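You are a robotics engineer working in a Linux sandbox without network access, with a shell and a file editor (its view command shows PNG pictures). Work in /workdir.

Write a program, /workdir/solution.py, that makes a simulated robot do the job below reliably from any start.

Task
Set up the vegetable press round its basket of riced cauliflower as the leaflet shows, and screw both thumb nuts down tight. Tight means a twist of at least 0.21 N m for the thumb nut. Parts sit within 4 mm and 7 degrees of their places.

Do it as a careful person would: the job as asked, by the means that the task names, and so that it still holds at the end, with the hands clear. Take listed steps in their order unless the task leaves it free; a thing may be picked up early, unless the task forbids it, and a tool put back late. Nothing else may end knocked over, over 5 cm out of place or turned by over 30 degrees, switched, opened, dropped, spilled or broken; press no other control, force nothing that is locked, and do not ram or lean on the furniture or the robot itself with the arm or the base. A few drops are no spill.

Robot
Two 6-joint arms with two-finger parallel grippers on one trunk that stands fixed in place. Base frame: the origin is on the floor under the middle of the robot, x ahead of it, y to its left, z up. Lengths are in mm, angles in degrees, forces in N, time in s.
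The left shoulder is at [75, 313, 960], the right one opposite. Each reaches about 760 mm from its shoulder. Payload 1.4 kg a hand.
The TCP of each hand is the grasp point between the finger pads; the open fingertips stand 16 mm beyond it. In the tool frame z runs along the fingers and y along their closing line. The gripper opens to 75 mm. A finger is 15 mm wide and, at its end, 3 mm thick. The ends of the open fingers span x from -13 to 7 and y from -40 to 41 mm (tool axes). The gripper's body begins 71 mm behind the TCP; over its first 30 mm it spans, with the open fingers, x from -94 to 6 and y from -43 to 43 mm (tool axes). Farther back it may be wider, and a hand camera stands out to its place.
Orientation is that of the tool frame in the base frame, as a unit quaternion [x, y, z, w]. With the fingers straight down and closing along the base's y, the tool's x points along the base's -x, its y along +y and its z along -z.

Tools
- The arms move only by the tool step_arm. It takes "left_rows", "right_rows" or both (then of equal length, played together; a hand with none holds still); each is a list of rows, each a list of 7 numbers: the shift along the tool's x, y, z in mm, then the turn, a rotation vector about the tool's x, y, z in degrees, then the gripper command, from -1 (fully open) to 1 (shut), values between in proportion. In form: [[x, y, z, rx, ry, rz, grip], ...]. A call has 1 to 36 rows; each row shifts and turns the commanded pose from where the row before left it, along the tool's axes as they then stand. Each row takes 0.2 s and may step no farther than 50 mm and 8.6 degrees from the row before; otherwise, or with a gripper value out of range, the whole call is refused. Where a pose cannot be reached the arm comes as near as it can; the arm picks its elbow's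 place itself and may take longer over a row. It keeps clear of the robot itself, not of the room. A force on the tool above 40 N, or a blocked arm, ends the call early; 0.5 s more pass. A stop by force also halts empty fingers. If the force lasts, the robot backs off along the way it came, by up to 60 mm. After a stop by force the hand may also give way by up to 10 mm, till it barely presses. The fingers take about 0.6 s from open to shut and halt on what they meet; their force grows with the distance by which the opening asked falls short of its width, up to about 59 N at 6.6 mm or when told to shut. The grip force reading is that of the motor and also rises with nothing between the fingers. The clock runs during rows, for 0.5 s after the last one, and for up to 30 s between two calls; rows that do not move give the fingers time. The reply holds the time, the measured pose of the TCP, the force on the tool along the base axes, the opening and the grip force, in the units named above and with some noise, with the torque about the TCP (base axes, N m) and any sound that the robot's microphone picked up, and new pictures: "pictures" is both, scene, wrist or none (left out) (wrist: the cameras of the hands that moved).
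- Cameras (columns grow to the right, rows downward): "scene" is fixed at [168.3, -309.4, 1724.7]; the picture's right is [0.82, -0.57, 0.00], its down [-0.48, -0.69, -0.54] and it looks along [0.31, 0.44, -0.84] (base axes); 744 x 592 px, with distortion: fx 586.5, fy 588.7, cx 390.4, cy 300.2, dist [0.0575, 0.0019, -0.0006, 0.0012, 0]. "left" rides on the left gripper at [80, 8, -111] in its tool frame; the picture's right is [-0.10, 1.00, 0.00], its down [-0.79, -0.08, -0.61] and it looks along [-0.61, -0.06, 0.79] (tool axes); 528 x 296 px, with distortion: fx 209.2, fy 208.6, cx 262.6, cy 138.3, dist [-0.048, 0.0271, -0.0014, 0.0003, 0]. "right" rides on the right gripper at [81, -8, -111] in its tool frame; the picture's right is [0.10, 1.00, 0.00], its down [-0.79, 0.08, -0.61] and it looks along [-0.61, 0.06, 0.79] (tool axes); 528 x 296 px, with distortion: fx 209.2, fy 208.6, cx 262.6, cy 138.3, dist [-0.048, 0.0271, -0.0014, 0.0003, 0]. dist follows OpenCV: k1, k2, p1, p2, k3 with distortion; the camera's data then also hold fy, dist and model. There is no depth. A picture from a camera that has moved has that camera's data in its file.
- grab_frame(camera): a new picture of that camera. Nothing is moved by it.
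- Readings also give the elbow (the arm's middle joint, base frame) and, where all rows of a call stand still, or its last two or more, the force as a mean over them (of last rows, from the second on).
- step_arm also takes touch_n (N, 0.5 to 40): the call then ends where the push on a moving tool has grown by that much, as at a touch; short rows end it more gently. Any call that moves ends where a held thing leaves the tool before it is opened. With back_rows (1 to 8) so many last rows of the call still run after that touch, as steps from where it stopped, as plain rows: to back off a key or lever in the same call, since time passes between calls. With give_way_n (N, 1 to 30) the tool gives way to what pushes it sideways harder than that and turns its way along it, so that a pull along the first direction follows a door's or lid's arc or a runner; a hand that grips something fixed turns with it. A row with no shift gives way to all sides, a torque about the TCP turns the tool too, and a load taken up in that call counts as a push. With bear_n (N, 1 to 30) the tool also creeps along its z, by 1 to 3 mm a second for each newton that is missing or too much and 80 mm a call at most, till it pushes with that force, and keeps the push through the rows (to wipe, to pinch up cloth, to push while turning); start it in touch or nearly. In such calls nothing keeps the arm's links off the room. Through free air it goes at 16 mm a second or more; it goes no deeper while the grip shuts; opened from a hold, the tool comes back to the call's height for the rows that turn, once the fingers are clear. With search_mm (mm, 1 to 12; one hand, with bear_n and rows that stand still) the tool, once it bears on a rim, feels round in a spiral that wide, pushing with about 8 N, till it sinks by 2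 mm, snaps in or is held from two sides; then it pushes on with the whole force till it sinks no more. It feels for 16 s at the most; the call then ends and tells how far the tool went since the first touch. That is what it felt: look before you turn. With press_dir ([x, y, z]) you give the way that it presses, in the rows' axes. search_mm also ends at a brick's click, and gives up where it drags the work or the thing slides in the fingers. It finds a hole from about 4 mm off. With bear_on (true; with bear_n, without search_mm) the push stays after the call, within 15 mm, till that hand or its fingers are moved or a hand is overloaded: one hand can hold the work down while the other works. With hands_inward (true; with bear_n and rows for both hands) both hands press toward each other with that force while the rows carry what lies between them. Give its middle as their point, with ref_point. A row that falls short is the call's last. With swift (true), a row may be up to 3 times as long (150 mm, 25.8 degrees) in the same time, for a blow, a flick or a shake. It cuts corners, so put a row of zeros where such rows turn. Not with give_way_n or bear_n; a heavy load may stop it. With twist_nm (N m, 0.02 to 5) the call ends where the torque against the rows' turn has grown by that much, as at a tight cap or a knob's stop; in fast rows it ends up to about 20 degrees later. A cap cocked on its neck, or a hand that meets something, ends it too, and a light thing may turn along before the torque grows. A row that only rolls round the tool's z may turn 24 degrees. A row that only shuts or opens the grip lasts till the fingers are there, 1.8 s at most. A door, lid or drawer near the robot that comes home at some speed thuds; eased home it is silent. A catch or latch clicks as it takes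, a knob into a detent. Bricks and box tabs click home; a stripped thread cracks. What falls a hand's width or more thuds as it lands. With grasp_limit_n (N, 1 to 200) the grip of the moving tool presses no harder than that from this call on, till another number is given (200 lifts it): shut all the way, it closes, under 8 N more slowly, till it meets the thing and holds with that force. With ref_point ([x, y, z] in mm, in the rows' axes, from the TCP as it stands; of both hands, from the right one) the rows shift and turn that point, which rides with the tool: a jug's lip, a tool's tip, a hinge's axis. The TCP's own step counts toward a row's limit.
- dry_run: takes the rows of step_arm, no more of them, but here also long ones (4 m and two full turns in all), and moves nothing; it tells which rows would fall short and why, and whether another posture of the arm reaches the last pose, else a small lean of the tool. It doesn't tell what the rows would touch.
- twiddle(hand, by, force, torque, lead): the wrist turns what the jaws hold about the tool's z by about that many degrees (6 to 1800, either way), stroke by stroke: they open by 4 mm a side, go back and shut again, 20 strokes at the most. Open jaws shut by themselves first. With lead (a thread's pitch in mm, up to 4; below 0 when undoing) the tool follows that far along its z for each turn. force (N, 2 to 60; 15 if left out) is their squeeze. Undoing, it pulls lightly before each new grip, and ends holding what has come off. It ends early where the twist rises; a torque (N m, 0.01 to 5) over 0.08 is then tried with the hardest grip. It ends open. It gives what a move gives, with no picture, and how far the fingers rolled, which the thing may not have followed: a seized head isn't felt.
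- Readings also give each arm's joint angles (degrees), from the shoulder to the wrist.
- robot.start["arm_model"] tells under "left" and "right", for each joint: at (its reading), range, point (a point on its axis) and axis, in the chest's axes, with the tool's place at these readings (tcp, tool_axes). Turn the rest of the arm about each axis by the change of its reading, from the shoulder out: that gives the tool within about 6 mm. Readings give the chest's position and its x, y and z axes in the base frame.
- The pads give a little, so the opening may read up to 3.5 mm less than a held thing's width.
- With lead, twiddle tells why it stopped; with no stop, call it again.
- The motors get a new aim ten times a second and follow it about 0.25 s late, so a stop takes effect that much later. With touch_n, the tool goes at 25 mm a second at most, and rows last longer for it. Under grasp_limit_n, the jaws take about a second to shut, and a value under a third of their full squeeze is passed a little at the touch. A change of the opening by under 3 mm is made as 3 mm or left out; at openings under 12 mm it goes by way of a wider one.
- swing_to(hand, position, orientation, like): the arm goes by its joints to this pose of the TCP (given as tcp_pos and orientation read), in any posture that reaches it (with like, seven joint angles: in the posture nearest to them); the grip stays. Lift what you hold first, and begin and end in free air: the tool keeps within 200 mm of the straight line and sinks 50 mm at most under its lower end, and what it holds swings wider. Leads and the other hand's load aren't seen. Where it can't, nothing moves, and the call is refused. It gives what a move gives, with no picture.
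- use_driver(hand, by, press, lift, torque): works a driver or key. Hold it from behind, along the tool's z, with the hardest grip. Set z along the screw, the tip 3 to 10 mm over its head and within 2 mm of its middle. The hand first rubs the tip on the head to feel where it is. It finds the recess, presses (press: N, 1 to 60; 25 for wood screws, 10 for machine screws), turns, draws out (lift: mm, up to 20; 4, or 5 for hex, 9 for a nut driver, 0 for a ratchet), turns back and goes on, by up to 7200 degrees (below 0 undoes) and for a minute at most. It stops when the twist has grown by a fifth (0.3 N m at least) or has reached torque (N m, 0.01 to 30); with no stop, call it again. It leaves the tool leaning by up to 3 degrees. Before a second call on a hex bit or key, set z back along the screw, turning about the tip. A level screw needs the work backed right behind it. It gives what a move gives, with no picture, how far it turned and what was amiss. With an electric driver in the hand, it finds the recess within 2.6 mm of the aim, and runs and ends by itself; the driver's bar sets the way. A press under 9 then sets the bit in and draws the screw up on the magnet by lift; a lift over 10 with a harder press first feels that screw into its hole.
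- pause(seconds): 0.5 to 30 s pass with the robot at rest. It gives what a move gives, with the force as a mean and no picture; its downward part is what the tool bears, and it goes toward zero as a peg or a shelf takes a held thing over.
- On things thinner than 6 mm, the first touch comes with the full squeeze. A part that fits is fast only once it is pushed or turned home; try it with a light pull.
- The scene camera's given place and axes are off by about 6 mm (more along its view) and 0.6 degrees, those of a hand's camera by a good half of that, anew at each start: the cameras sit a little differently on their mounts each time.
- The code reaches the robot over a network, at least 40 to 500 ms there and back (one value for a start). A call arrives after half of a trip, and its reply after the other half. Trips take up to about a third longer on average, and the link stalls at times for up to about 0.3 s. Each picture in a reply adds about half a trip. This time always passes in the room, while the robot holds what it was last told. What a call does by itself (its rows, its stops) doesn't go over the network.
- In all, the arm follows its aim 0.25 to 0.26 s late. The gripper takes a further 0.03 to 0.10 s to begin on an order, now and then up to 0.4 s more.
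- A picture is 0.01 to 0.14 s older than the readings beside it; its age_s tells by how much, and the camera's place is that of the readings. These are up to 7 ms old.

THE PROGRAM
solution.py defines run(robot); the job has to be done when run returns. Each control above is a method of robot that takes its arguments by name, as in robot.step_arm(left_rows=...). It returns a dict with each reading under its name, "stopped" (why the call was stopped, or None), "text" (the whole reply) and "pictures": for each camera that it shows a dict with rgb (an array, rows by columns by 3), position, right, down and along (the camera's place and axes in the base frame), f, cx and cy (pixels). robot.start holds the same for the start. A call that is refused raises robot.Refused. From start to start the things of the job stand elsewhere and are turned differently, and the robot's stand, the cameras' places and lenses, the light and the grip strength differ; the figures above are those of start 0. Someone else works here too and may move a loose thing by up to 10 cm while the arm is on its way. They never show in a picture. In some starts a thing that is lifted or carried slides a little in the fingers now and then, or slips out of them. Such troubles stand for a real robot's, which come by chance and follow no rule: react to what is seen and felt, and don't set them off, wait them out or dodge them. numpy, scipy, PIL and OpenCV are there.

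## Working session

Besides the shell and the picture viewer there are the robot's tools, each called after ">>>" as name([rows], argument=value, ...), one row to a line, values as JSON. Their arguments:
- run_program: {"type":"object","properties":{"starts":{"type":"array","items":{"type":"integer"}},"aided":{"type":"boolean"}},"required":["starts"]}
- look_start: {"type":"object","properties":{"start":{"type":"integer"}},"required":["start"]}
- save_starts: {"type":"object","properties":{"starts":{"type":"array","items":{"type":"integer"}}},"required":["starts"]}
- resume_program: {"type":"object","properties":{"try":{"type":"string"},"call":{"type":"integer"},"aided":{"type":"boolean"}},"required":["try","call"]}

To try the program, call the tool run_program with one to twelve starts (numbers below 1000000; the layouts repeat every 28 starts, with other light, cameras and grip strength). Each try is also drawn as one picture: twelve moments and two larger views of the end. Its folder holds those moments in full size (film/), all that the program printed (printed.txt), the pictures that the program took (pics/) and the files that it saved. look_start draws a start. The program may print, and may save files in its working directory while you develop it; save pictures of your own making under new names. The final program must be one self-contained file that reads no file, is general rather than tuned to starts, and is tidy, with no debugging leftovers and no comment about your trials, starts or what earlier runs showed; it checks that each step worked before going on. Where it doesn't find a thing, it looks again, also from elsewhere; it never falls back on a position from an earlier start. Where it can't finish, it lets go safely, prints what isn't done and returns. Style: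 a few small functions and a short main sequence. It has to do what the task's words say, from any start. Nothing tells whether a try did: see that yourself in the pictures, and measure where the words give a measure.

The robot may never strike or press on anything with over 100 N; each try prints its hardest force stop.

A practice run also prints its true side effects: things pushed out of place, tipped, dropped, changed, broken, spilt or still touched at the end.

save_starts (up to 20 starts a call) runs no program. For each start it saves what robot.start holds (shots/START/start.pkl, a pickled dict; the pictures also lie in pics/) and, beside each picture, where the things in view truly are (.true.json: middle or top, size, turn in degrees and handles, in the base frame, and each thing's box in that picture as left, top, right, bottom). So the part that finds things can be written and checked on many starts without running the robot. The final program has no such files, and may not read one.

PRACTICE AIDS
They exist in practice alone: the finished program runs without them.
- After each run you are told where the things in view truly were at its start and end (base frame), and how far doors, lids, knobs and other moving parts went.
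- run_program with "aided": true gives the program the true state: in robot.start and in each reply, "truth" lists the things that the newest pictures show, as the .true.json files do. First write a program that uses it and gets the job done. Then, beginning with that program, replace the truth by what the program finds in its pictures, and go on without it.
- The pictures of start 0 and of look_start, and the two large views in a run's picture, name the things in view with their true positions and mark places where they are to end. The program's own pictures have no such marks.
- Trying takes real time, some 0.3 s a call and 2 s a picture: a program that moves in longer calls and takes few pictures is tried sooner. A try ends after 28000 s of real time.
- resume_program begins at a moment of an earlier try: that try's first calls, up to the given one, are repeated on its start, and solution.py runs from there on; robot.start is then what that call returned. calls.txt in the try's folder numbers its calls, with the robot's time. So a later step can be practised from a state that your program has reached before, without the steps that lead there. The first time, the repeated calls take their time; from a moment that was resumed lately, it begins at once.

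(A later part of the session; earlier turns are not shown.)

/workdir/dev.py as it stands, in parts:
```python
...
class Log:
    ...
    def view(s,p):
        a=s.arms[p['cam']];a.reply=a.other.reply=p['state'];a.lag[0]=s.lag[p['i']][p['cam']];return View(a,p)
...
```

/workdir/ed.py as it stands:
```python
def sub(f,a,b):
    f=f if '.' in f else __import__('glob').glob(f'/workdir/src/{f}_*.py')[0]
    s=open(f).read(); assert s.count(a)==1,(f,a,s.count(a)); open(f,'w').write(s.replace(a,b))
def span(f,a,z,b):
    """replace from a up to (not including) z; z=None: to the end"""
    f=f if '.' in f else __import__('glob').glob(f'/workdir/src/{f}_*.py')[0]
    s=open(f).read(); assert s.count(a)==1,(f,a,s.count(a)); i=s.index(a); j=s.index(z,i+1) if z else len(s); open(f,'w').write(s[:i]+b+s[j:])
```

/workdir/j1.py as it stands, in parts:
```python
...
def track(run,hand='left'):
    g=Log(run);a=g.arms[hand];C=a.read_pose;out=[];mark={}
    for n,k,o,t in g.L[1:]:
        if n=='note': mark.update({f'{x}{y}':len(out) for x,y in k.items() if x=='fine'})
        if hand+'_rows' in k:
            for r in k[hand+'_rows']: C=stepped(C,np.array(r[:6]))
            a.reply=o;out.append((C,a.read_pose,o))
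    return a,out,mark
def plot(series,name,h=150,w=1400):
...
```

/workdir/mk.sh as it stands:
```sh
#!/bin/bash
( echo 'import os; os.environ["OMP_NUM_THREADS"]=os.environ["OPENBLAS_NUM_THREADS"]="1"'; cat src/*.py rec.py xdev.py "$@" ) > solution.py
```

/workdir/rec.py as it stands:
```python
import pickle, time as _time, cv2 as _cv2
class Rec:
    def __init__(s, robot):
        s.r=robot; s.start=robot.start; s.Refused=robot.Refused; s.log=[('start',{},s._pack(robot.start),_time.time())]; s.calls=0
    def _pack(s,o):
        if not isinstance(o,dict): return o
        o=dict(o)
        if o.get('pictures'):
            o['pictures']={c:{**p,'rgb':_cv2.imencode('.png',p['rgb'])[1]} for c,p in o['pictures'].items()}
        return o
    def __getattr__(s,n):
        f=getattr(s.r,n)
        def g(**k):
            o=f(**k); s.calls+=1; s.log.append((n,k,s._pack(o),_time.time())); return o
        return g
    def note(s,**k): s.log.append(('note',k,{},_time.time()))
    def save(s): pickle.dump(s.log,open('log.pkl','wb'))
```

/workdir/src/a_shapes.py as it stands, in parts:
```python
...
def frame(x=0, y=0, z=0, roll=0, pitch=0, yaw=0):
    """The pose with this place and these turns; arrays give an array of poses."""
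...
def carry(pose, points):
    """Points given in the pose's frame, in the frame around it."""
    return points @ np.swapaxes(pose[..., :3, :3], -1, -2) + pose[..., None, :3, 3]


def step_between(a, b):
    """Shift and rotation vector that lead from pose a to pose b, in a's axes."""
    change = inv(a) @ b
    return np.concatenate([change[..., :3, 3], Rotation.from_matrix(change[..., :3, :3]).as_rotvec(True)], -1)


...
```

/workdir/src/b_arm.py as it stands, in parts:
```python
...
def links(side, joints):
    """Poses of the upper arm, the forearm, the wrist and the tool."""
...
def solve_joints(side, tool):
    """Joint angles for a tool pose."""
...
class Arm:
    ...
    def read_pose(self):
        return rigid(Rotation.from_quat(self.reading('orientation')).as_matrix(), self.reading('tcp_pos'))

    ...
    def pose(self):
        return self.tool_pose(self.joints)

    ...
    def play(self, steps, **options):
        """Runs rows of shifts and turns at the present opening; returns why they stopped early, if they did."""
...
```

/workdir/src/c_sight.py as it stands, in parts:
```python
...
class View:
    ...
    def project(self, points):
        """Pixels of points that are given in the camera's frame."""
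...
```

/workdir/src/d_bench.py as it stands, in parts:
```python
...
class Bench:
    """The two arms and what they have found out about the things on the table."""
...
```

View /workdir/v/a.png

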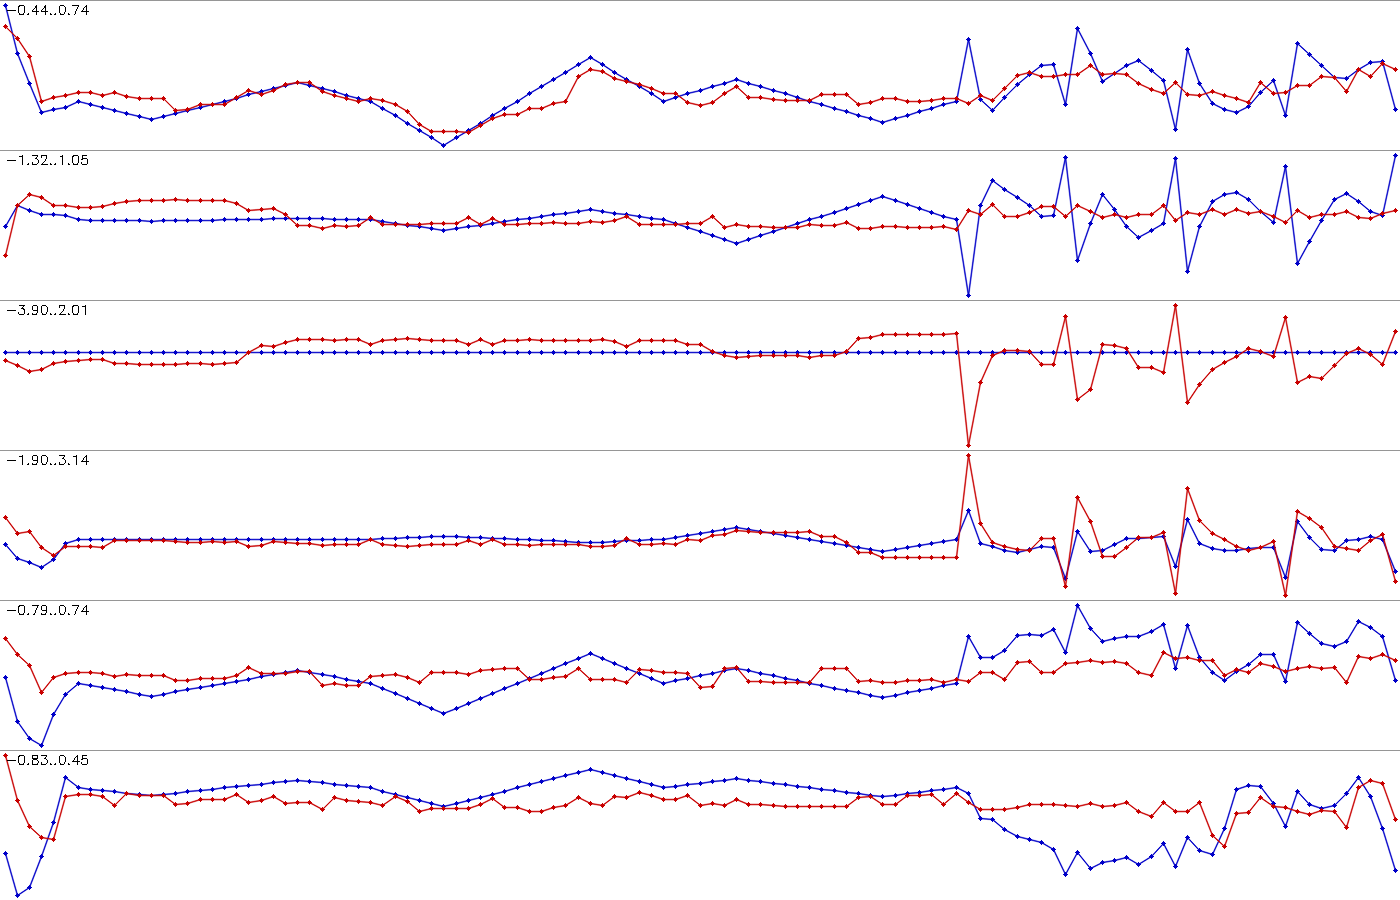

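```bash
cd /workdir && sed -i 's/a=g.arms\[hand\];C=/a=g.arms[hand];a.reply=g.start;C=/' j1.py && python3 j1.py 008_start9 && python3 - <<'E'
from j1 import *
a,out,m=track('008_start9')
for c,p,o in out[:40:2]: print(c[:3,3].round(),step_between(c,p),solve_joints(1,c)-solve_joints(1,p))
print(o['text'])
E
```

```text
{'fine1': 37, 'fine2': 109} [-0.1   0.09 -0.33  0.08  0.04 -0.1 ]
[ 251.  300. 1052.] [-2.88 -0.16 -0.57  0.51 -0.45  0.16] [ 0.37 -0.23  0.42  0.25  0.61  0.51]
[ 228.  200. 1050.] [2.84 0.12 2.18 0.39 0.49 0.44] [ 0.04  0.43 -0.97  0.56  0.64  0.48]
[ 253.  170. 1056.] [ 3.79  3.14  0.59 -0.8   0.45 -0.36] [ 0.09  0.4  -0.64 -0.45 -0.57 -0.36]
[ 283.  195. 1055.] [ 1.78 -1.01  0.7  -0.26  0.24 -0.19] [-0.14  0.44 -0.65  0.29 -0.4  -0.34]
[ 262.  259. 1053.] [-3.78  0.18 -0.08  0.45 -0.72  0.63] [ 0.05 -0.32  0.45  0.28  0.76  0.61]
[ 247.  302. 1051.] [-2.1  -2.23 -0.86  0.77 -0.39  0.73] [-0.17 -0.12  0.37  0.15  0.72  0.57]
[331. 201. 937.] [ 1.3  -1.16 -2.91 -0.19  0.64 -0.45] [ 0.01  0.49  0.06 -0.44 -0.65 -0.47]
[323. 194. 930.] [-0.08 -1.01  0.36  0.07  0.06  0.36] [-0.21 -0.2   0.13  0.03 -0.02  0.17]
[443. 185. 948.] [-0.61 -2.87 -0.2  -0.34  0.14 -0.28] [-0.17  0.97 -1.34  0.79 -0.18 -0.59]
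[388.  86. 973.] [ 0.92  1.5  -2.03  0.55  0.3   0.15] [ 0.15  0.81 -0.81  0.38  0.52  0.34]
[286. 345. 873.] [-0.48  0.39 -1.06  0.    0.5  -0.15] [-0.51 -0.1   0.32 -0.31 -0.61 -0.64]
[445. 251. 870.] [-0.13  2.26 -2.46  0.27 -0.43  0.46] [-0.14  0.86 -0.73  0.22 -0.32  0.41]
[541. 314. 868.] [-1.58 -1.13 -4.24 -0.58  0.34 -0.18] [-0.27  1.15 -1.16  0.57 -0.43 -0.54]
[513. 522. 867.] [ 4.81 -2.16  4.95  0.89  0.87  0.1 ] [ 0.08 -1.    0.46 -0.71 -0.35  0.49]
[283. 441. 874.] [-2.11 -1.92  0.53  0.41  0.08  0.28] [ 0.04 -0.53  0.53  0.1   0.42  0.34]
[ 492.  123. 1014.] [ 4.79  2.47 -2.91 -0.58  0.53 -0.65] [ 0.19  0.85 -1.01 -0.32 -0.5  -0.53]
[ 498.  126. 1010.] [ 4.49 -1.01 -2.54 -0.42  0.88 -0.13] [-0.29  0.41 -0.38 -0.9  -0.64 -0.42]
[ 496.  130. 1010.] [-0.54 -1.17 -0.74 -0.1  -0.03  0.33] [-0.25  0.    0.16 -0.15 -0.23  0.13]
[ 492.  131. 1010.] [-1.46 -1.53  1.19  0.02 -0.2   0.05] [-0.21 -0.25  0.2   0.24 -0.09 -0.11]
[ 494.  131. 1010.] [-0.33 -1.96  0.65  0.02 -0.2   0.05] [-0.26  0.06 -0.28  0.4  -0.12 -0.16]
time: 169.6
left_tcp_pos: [493.6, 129.3, 1009.0]
left_orientation: [0.209, 0.933, -0.021, 0.291]
left_wrist_force: [0.2, 0.1, 0.0]
left_wrist_torque: [-0.02, -0.02, 0.01]
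left_width: 75.0
left_gripper_force: 0.1
left_joint angles: [23.0, 22.0, 0.0, 75.4, 48.9, 93.5, -3.3]
left_elbow: [169.0, 254.0, 1205.0]
right_tcp_pos: [259.5, -294.5, 1049.3]
right_orientation: [-0.003, 0.986, 0.01, 0.167]
right_wrist_force: [-0.6, -0.6, -2.1]
right_wrist_torque: [0.03, -0.02, 0.0]
right_width: 75.0
right_gripper_force: 0.1
right_joint angles: [0.7, -21.2, 0.0, 105.3, 76.7, 89.1, 0.5]
right_elbow: [-15.0, -301.1, 1205.8]
left joints allow a turn about the tool's z of: [110.0, -120.0]
chest position: [0.1, -0.0, 959.9]
chest axes: [[1.0, 0.0, 0.0], [0.0, 1.0, 0.0], [0.0, 0.0, 1.0]]
```

View /workdir/v/a.png

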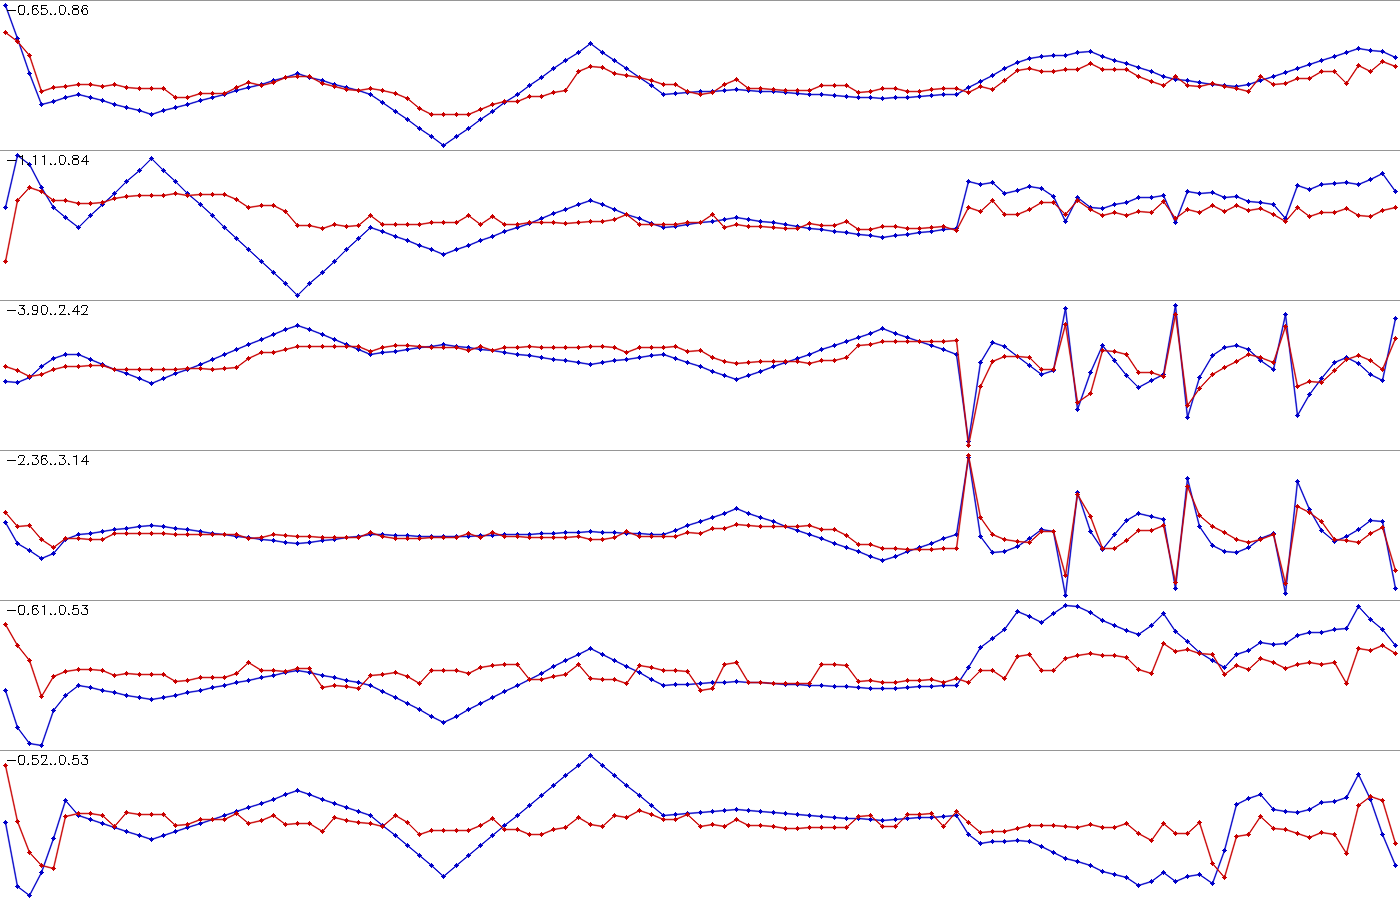

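```bash
cd /workdir && cat > x6.py <<'E'
def main(r):
    b=Bench(r);a=b.arms[0];C=[a.read_pose];BAND=np.array([.25,.8,.75,.6,.6,.5]);rng=np.random.default_rng(1)
    def go(qs,**k):
        P=np.concatenate([C,links(1,np.array(qs))[-1]]);a.play(step_between(P[:-1],P[1:]),**k);C[0]=P[-1]
    q0=solve_joints(1,C[0]);q1=solve_joints(1,frame(*a.pose[:2,3],1050,pitch=155));G=frame(500,200,1040,pitch=140,yaw=-15);q=solve_joints(1,G)
    go(np.r_[np.linspace(q0,q1,8),np.linspace(q1,q,16)]);r.note(fine=1)
    for k in range(8): go([q],pictures='wrist')
    for k in range(24): go([q+BAND*.5*np.sin(k)],pictures='wrist')
    r.note(fine=2)
    def rep(n,f):
        E=[]
        for k in range(7):
            f();E.append(np.r_[a.read_pose[:3,3]-G[:3,3],solve_joints(1,a.read_pose)-q])
        print(n,np.mean(E,0),np.std(E,0))
    off=lambda:[q+rng.choice([-1,1],6)*BAND*2.5]*3
    rep('degauss2',lambda:go(off()+[q+BAND*s*(-1)**k for k,s in enumerate([1.8,1.6,1.4,1.3,1.2,1.1,1,.9,.8,.6]) for _ in range(2)]+[q]))
    rep('degauss1',lambda:go(off()+[q+BAND*s*(-1)**k for k,s in enumerate(np.linspace(3,.8,16))]+[q]))
    rep('same',lambda:go(off()+[q+BAND*s for s in(3,3,2,1,0)]))
    rep('slow',lambda:go(off()+[q+BAND*s for s in(3,3,2,1,.8,.6,.4,.2,0)]))
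    rep('slow+centre',lambda:go(off()+[q+BAND*(s-1) for s in(3,3,2,1,.8,.6,.4,.2,0,0,0,1)]))
E
./mk.sh x6.py
```

```text
(no output)
```

>>> run_program(starts=[9,17])

```text
start 9: the program crashed; ended at 92 s after 41 calls; force stops 0; side effects: none; picture: runs/009_start9/film.png
truly, at the start (base frame, mm): press base middle [391.0, 120.0, 857.0], turned -173.0 degrees; drip pan middle [500.0, 450.0, 760.0], turned -95.0 degrees; drain grid middle [304.0, 496.0, 760.0], turned 85.0 degrees; press basket middle [528.0, -185.0, 785.0], turned 43.0 degrees; press plate middle [310.0, -178.0, 765.0], turned -94.0 degrees; pusher block middle [269.0, 327.0, 778.0], turned 37.0 degrees; cross bar middle [310.0, -354.0, 755.0], turned 76.0 degrees; spring middle [522.0, 323.0, 766.0], turned 127.0 degrees; spring collar middle [452.0, 298.0, 752.0], turned -95.0 degrees; spring middle [482.0, -66.0, 766.0], turned 36.0 degrees; spring collar middle [413.0, -50.0, 750.0], turned -121.0 degrees; thumb nut middle [378.0, 304.0, 758.0], turned -95.0 degrees; thumb nut middle [214.0, -54.0, 751.0], turned -151.0 degrees; parts board middle [416.0, 401.0, 751.0], turned -95.0 degrees; parts board middle [374.0, -188.0, 751.0], turned -94.0 degrees
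truly, at the end (base frame, mm): press base middle [391.0, 120.0, 857.0], turned -173.0 degrees; drip pan middle [500.0, 450.0, 760.0], turned -95.0 degrees; drain grid middle [304.0, 496.0, 760.0], turned 85.0 degrees; press basket middle [528.0, -185.0, 785.0], turned 43.0 degrees; press plate middle [310.0, -178.0, 765.0], turned -94.0 degrees; pusher block middle [269.0, 327.0, 778.0], turned 37.0 degrees; cross bar middle [310.0, -354.0, 755.0], turned 76.0 degrees; spring middle [522.0, 323.0, 766.0], turned 127.0 degrees; spring collar middle [452.0, 298.0, 752.0], turned -95.0 degrees; spring middle [482.0, -66.0, 766.0], turned 36.0 degrees; spring collar middle [413.0, -50.0, 750.0], turned -121.0 degrees; thumb nut middle [378.0, 304.0, 758.0], turned -95.0 degrees; thumb nut middle [214.0, -54.0, 751.0], turned -151.0 degrees; parts board middle [374.0, -188.0, 751.0], turned -94.0 degrees; press leaflet middle [714.0, 305.0, 873.0], turned -93.0 degrees; parts board middle [416.0, 401.0, 751.0], turned -95.0 degrees
degauss2 [ 0.03 -0.39 -0.71  0.01  0.1  -0.02  0.02 -0.13 -0.07] [0.98 0.41 0.76 0.06 0.12 0.17 0.19 0.04 0.07]
Traceback (most recent call last):
  File "solution.py", line 795, in run
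    try: main(r)
         ~~~~^^^
  File "solution.py", line 813, in main
    rep('degauss1',lambda:go(off()+[q+BAND*s*(-1)**k for k,s in enumerate(np.linspace(3,.8,16))]+[q]))
    ~~~^^^^^^^^^^^^^^^^^^^^^^^^^^^^^^^^^^^^^^^^^^^^^^^^^^^^^^^^^^^^^^^^^^^^^^^^^^^^^^^^^^^^^^^^^^^^^^^
  File "solution.py", line 809, in rep
    f();E.append(np.r_[a.read_pose[:3,3]-G[:3,3],solve_joints(1,a.read_pose)-q])
    ~^^
  File "solution.py", line 813, in <lambda>
    rep('degauss1',lambda:go(off()+[q+BAND*s*(-1)**k for k,s in enumerate(np.linspace(3,.8,16))]+[q]))
                          ~~^^^^^^^^^^^^^^^^^^^^^^^^^^^^^^^^^^^^^^^^^^^^^^^^^^^^^^^^^^^^^^^^^^^^^^^^^
  File "solution.py", line 800, in go
    P=np.concatenate([C,links(1,np.array(qs))[-1]]);a.play(step_between(P[:-1],P[1:]),**k);C[0]=P[-1]
                                                    ~~~~~~^^^^^^^^^^^^^^^^^^^^^^^^^^^^^^^^
  File "solution.py", line 319, in play
    self.reply = self.robot.step_arm(**{f'{self.name}_rows': rows[first:first + 36]}, **options)
                 ~~~~~~~~~~~~~~~~~~~^^^^^^^^^^^^^^^^^^^^^^^^^^^^^^^^^^^^^^^^^^^^^^^^^^^^^^^^^^^^
  File "solution.py", line 766, in g
    o=f(**k); s.calls+=1; s.log.append((n,k,s._pack(o),_time.time())); return o
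Refused: row 4 steps farther than a row can; nothing moved

start 17: the program crashed; ended at 69 s after 41 calls; force stops 0; side effects: none; picture: runs/009_start17/film.png
truly, at the start (base frame, mm): press base middle [500.0, 121.0, 857.0], turned 159.0 degrees; drip pan middle [616.0, 442.0, 760.0], turned -96.0 degrees; drain grid middle [409.0, 486.0, 760.0], turned 157.0 degrees; press basket middle [627.0, -231.0, 785.0], turned 168.0 degrees; press plate middle [418.0, -179.0, 765.0], turned -99.0 degrees; pusher block middle [411.0, 314.0, 778.0], turned -96.0 degrees; cross bar middle [431.0, -344.0, 755.0], turned -41.0 degrees; spring middle [667.0, 309.0, 766.0], turned -113.0 degrees; spring collar middle [578.0, 263.0, 752.0], turned 108.0 degrees; spring middle [577.0, -123.0, 766.0], turned 99.0 degrees; spring collar middle [424.0, -82.0, 752.0], turned 127.0 degrees; thumb nut middle [497.0, 254.0, 754.0], turned -9.0 degrees; thumb nut middle [317.0, -44.0, 750.0], turned -121.0 degrees; parts board middle [531.0, 396.0, 751.0], turned -96.0 degrees; parts board middle [481.0, -194.0, 751.0], turned -99.0 degrees
truly, at the end (base frame, mm): press base middle [500.0, 121.0, 857.0], turned 159.0 degrees; drip pan middle [616.0, 442.0, 760.0], turned -96.0 degrees; drain grid middle [409.0, 486.0, 760.0], turned 157.0 degrees; press basket middle [627.0, -231.0, 785.0], turned 168.0 degrees; press plate middle [418.0, -179.0, 765.0], turned -99.0 degrees; pusher block middle [411.0, 314.0, 778.0], turned -96.0 degrees; cross bar middle [431.0, -344.0, 755.0], turned -41.0 degrees; spring middle [667.0, 309.0, 766.0], turned -113.0 degrees; spring collar middle [578.0, 263.0, 752.0], turned 108.0 degrees; spring middle [577.0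, -123.0, 766.0], turned 99.0 degrees; spring collar middle [424.0, -82.0, 752.0], turned 127.0 degrees; thumb nut middle [497.0, 254.0, 754.0], turned -9.0 degrees; thumb nut middle [317.0, -44.0, 750.0], turned -121.0 degrees; parts board middle [481.0, -194.0, 751.0], turned -99.0 degrees; parts board middle [531.0, 396.0, 751.0], turned -96.0 degrees; press leaflet middle [813.0, 317.0, 873.0], turned -99.0 degrees
degauss2 [ 0.31 -0.06 -1.53 -0.    0.14  0.12 -0.14 -0.02 -0.05] [0.56 0.58 1.37 0.1  0.1  0.36 0.3  0.14 0.08]
Traceback (most recent call last):
  File "solution.py", line 795, in run
    try: main(r)
         ~~~~^^^
  File "solution.py", line 813, in main
    rep('degauss1',lambda:go(off()+[q+BAND*s*(-1)**k for k,s in enumerate(np.linspace(3,.8,16))]+[q]))
    ~~~^^^^^^^^^^^^^^^^^^^^^^^^^^^^^^^^^^^^^^^^^^^^^^^^^^^^^^^^^^^^^^^^^^^^^^^^^^^^^^^^^^^^^^^^^^^^^^^
  File "solution.py", line 809, in rep
    f();E.append(np.r_[a.read_pose[:3,3]-G[:3,3],solve_joints(1,a.read_pose)-q])
    ~^^
  File "solution.py", line 813, in <lambda>
    rep('degauss1',lambda:go(off()+[q+BAND*s*(-1)**k for k,s in enumerate(np.linspace(3,.8,16))]+[q]))
                          ~~^^^^^^^^^^^^^^^^^^^^^^^^^^^^^^^^^^^^^^^^^^^^^^^^^^^^^^^^^^^^^^^^^^^^^^^^^
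  File "solution.py", line 800, in go
    P=np.concatenate([C,links(1,np.array(qs))[-1]]);a.play(step_between(P[:-1],P[1:]),**k);C[0]=P[-1]
                                                    ~~~~~~^^^^^^^^^^^^^^^^^^^^^^^^^^^^^^^^
  File "solution.py", line 319, in play
    self.reply = self.robot.step_arm(**{f'{self.name}_rows': rows[first:first + 36]}, **options)
                 ~~~~~~~~~~~~~~~~~~~^^^^^^^^^^^^^^^^^^^^^^^^^^^^^^^^^^^^^^^^^^^^^^^^^^^^^^^^^^^^
  File "solution.py", line 766, in g
    o=f(**k); s.calls+=1; s.log.append((n,k,s._pack(o),_time.time())); return o
Refused: row 4 steps farther than a row can; nothing moved
```

```bash
cd /workdir && cat > j2.py <<'E'
from j1 import *
S=[]
for run in ('009_start9','009_start17'):
    g=Log(run);V=[g.view(p) for p in g.P];v0=V[0]
    cam=v0.camera;ray=cam[:3,:3]@[0,-.35,1];X=cam[:3,3]+ray*(745-cam[2,3])/ray[2]
    pred=np.array([v.project(carry(inv(v.camera),X[None]))[0] for v in V]);pred-=pred[0]
    crop=lambda v:np.ascontiguousarray(v.lab[10:100,150:380,0]);meas=[]
    for v in V:
        _,W=cv2.findTransformECC(crop(v0),crop(v),np.eye(2,3,dtype=np.float32),cv2.MOTION_TRANSLATION);meas.append(W[:,2])
    meas=np.array(meas);S+=[[pred[:,k],meas[:,k]] for k in (0,1)]
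    a,out,m=track(run);o=out[1:33];qc=solve_joints(1,np.array([c for c,_,_ in o]));qm=solve_joints(1,np.array([c for _,c,_ in o]))
    print(np.round((qm-qc[0])*100).astype(int).T)
plot(S,'a',h=130,w=900)
E
python3 j2.py
```

```text
[[-10 -10 -10 -10 -10 -10 -10 -10 -10  -7  -8 -15  -4 -35 -13  -6  -9  -9 -12 -30 -19 -11 -10 -14 -17 -20 -10 -26  -1  -7  -6 -23]
 [-46 -46 -46 -46 -46 -46 -46 -46 -46 -19 -19  -1 -12 -19  -9  -4  -9  -6 -12 -10  -6 -15  14   1   0  -6   8  -2  15  13   8  11]
 [ 57  57  57  57  57  57  57  57  57  63  61  33  19  -9 -22  -1  12   7  15   4  -4  11 -13   9   8   2 -17  -2 -11  -9  -5 -42]
 [ 60  60  60  60  60  60  60  60  60  51  54  54  43  29  17   5   7  20   8   6   6  15  72  37  14   5  21   1  44  43  31  17]
 [-46 -46 -46 -46 -46 -46 -46 -46 -46 -31 -32 -35 -15 -49 -24 -27 -26 -31 -32 -56 -54 -53 -23 -35 -39 -54 -38 -58 -20 -35 -22 -52]
 [-21 -21 -21 -21 -21 -21 -21 -21 -21 -10 -11 -16 -14 -21  -9  12  20  10   7 -13 -17 -19   9   8  -7 -16 -12 -22   4   2  -2  -9]]
[[  0   0   0   0   0   0   0   0   0  -6  -6 -23 -14 -18  -1   3  -1  -5  -9  -6 -12  -3  -2  -6  -9  -5   1  -4 -11 -11 -17  -7]
 [-84 -84 -84 -84 -84 -84 -84 -84 -84 -64 -64 -40 -38 -26 -32 -33  -6 -15  -7  -7 -20  -6 -16 -17 -11 -10 -11  -6  -7  -7 -16 -15]
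 [ 99  99  99  99  99  99  99  99  99 103 106  62  42   1  15  23   8  22  10 -25  -1 -22  52  48  41 -25 -24 -32 -26 -26 -14 -17]
 [ 57  57  57  57  57  57  57  57  57  34  32  40  35  38  21  14  36  16  24  34   8  41   2   7  -3  12  12  14   9   9  -4  -5]
 [-22 -22 -22 -22 -22 -22 -22 -22 -22 -28 -28 -14 -20 -32   1  18  10  -3  -8  -9  -8  -8  10   7   6   7  12  -2  -7  -7 -10  -4]
 [-32 -32 -32 -32 -32 -32 -32 -32 -32 -10 -10 -22 -21 -22 -17  -7  17  16   4  -7  -2  -4  16  13  10  -1   4   5  -1  -1  -6   1]]
```

View /workdir/v/a.png

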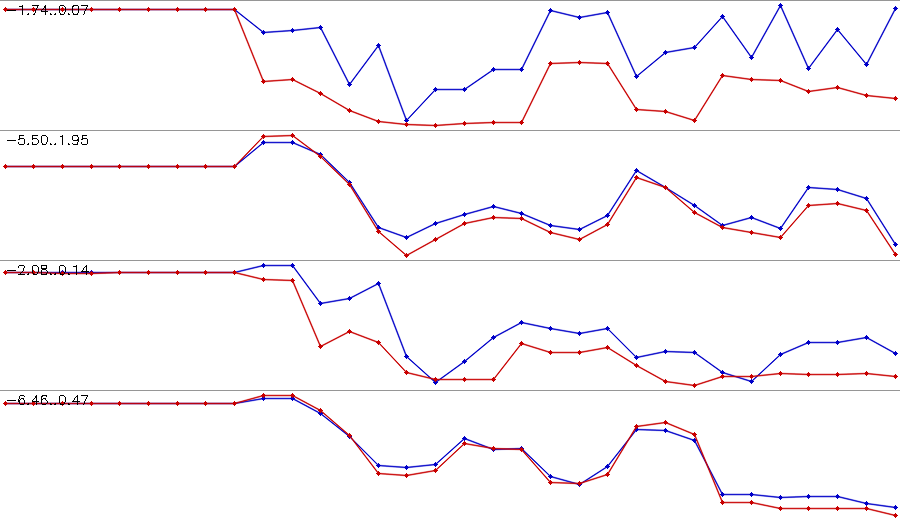

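```bash
cd /workdir && python3 - <<'E'
from ed import *
span('x6.py',"    for k in range(8): go([q],pictures","    def rep(",'''    s=0
    for d in [1]*10+[-1]*20+[1]*20:
        go([q+BAND*(s+d*.04*(k+1))*[1,1,-1,1,1,1] for k in range(5)]);s+=d*.2
    r.note(fine=2)
''')
span('x6.py',"    rep('degauss2'","    rep('same'",'''    rep('gentle',lambda:go(off()+[q+BAND*.5*(-1)**k*[1,1,-1,1,1,1] for k in range(10)]+[q]))
''')
E
./mk.sh x6.py
```

```text
(no output)
```

>>> run_program(starts=[17])

```text
start 17: the program crashed; ended at 107 s after 59 calls; force stops 0; side effects: none; picture: runs/010_start17/film.png
truly, at the start (base frame, mm): press base middle [500.0, 121.0, 857.0], turned 159.0 degrees; drip pan middle [616.0, 442.0, 760.0], turned -96.0 degrees; drain grid middle [409.0, 486.0, 760.0], turned 157.0 degrees; press basket middle [627.0, -231.0, 785.0], turned 168.0 degrees; press plate middle [418.0, -179.0, 765.0], turned -99.0 degrees; pusher block middle [411.0, 314.0, 778.0], turned -96.0 degrees; cross bar middle [431.0, -344.0, 755.0], turned -41.0 degrees; spring middle [667.0, 309.0, 766.0], turned -113.0 degrees; spring collar middle [578.0, 263.0, 752.0], turned 108.0 degrees; spring middle [577.0, -123.0, 766.0], turned 99.0 degrees; spring collar middle [424.0, -82.0, 752.0], turned 127.0 degrees; thumb nut middle [497.0, 254.0, 754.0], turned -9.0 degrees; thumb nut middle [317.0, -44.0, 750.0], turned -121.0 degrees; parts board middle [531.0, 396.0, 751.0], turned -96.0 degrees; parts board middle [481.0, -194.0, 751.0], turned -99.0 degrees
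truly, at the end (base frame, mm): press base middle [500.0, 121.0, 857.0], turned 159.0 degrees; drip pan middle [616.0, 442.0, 760.0], turned -96.0 degrees; drain grid middle [409.0, 486.0, 760.0], turned 157.0 degrees; press basket middle [627.0, -231.0, 785.0], turned 168.0 degrees; press plate middle [418.0, -179.0, 765.0], turned -99.0 degrees; pusher block middle [411.0, 314.0, 778.0], turned -96.0 degrees; cross bar middle [431.0, -344.0, 755.0], turned -41.0 degrees; spring middle [667.0, 309.0, 766.0], turned -113.0 degrees; spring collar middle [578.0, 263.0, 752.0], turned 108.0 degrees; spring middle [577.0, -123.0, 766.0], turned 99.0 degrees; spring collar middle [424.0, -82.0, 752.0], turned 127.0 degrees; thumb nut middle [497.0, 254.0, 754.0], turned -9.0 degrees; thumb nut middle [317.0, -44.0, 750.0], turned -121.0 degrees; parts board middle [481.0, -194.0, 751.0], turned -99.0 degrees; parts board middle [531.0, 396.0, 751.0], turned -96.0 degrees; press leaflet middle [813.0, 317.0, 873.0], turned -99.0 degrees
gentle [-0.17  2.81 -0.24 -0.37  0.17 -0.35  0.56 -0.17 -0.42] [1.32 1.07 2.82 0.13 0.46 0.3  0.22 0.13 0.19]
Traceback (most recent call last):
  File "solution.py", line 795, in run
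    try: main(r)
         ~~~~^^^
  File "solution.py", line 814, in main
    rep('same',lambda:go(off()+[q+BAND*s for s in(3,3,2,1,0)]))
    ~~~^^^^^^^^^^^^^^^^^^^^^^^^^^^^^^^^^^^^^^^^^^^^^^^^^^^^^^^^
  File "solution.py", line 810, in rep
    f();E.append(np.r_[a.read_pose[:3,3]-G[:3,3],solve_joints(1,a.read_pose)-q])
    ~^^
  File "solution.py", line 814, in <lambda>
    rep('same',lambda:go(off()+[q+BAND*s for s in(3,3,2,1,0)]))
                      ~~^^^^^^^^^^^^^^^^^^^^^^^^^^^^^^^^^^^^^^
  File "solution.py", line 800, in go
    P=np.concatenate([C,links(1,np.array(qs))[-1]]);a.play(step_between(P[:-1],P[1:]),**k);C[0]=P[-1]
                                                    ~~~~~~^^^^^^^^^^^^^^^^^^^^^^^^^^^^^^^^
  File "solution.py", line 319, in play
    self.reply = self.robot.step_arm(**{f'{self.name}_rows': rows[first:first + 36]}, **options)
                 ~~~~~~~~~~~~~~~~~~~^^^^^^^^^^^^^^^^^^^^^^^^^^^^^^^^^^^^^^^^^^^^^^^^^^^^^^^^^^^^
  File "solution.py", line 766, in g
    o=f(**k); s.calls+=1; s.log.append((n,k,s._pack(o),_time.time())); return o
Refused: row 4 steps farther than a row can; nothing moved
```

```bash
cd /workdir && python3 - <<'E'
from j1 import *
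a,out,m=track('010_start17');o=out[:51]
qc=solve_joints(1,np.array([c for c,_,_ in o]));qm=solve_joints(1,np.array([c for _,c,_ in o]))
F=np.array([x[2]['left_wrist_force'] for x in o])
plot([[qc[:,j]-qc[0,j],qm[:,j]-qc[0,j]] for j in range(6)]+[list(F.T)],'a',h=110,w=900)
E
```

```text
(no output)
```

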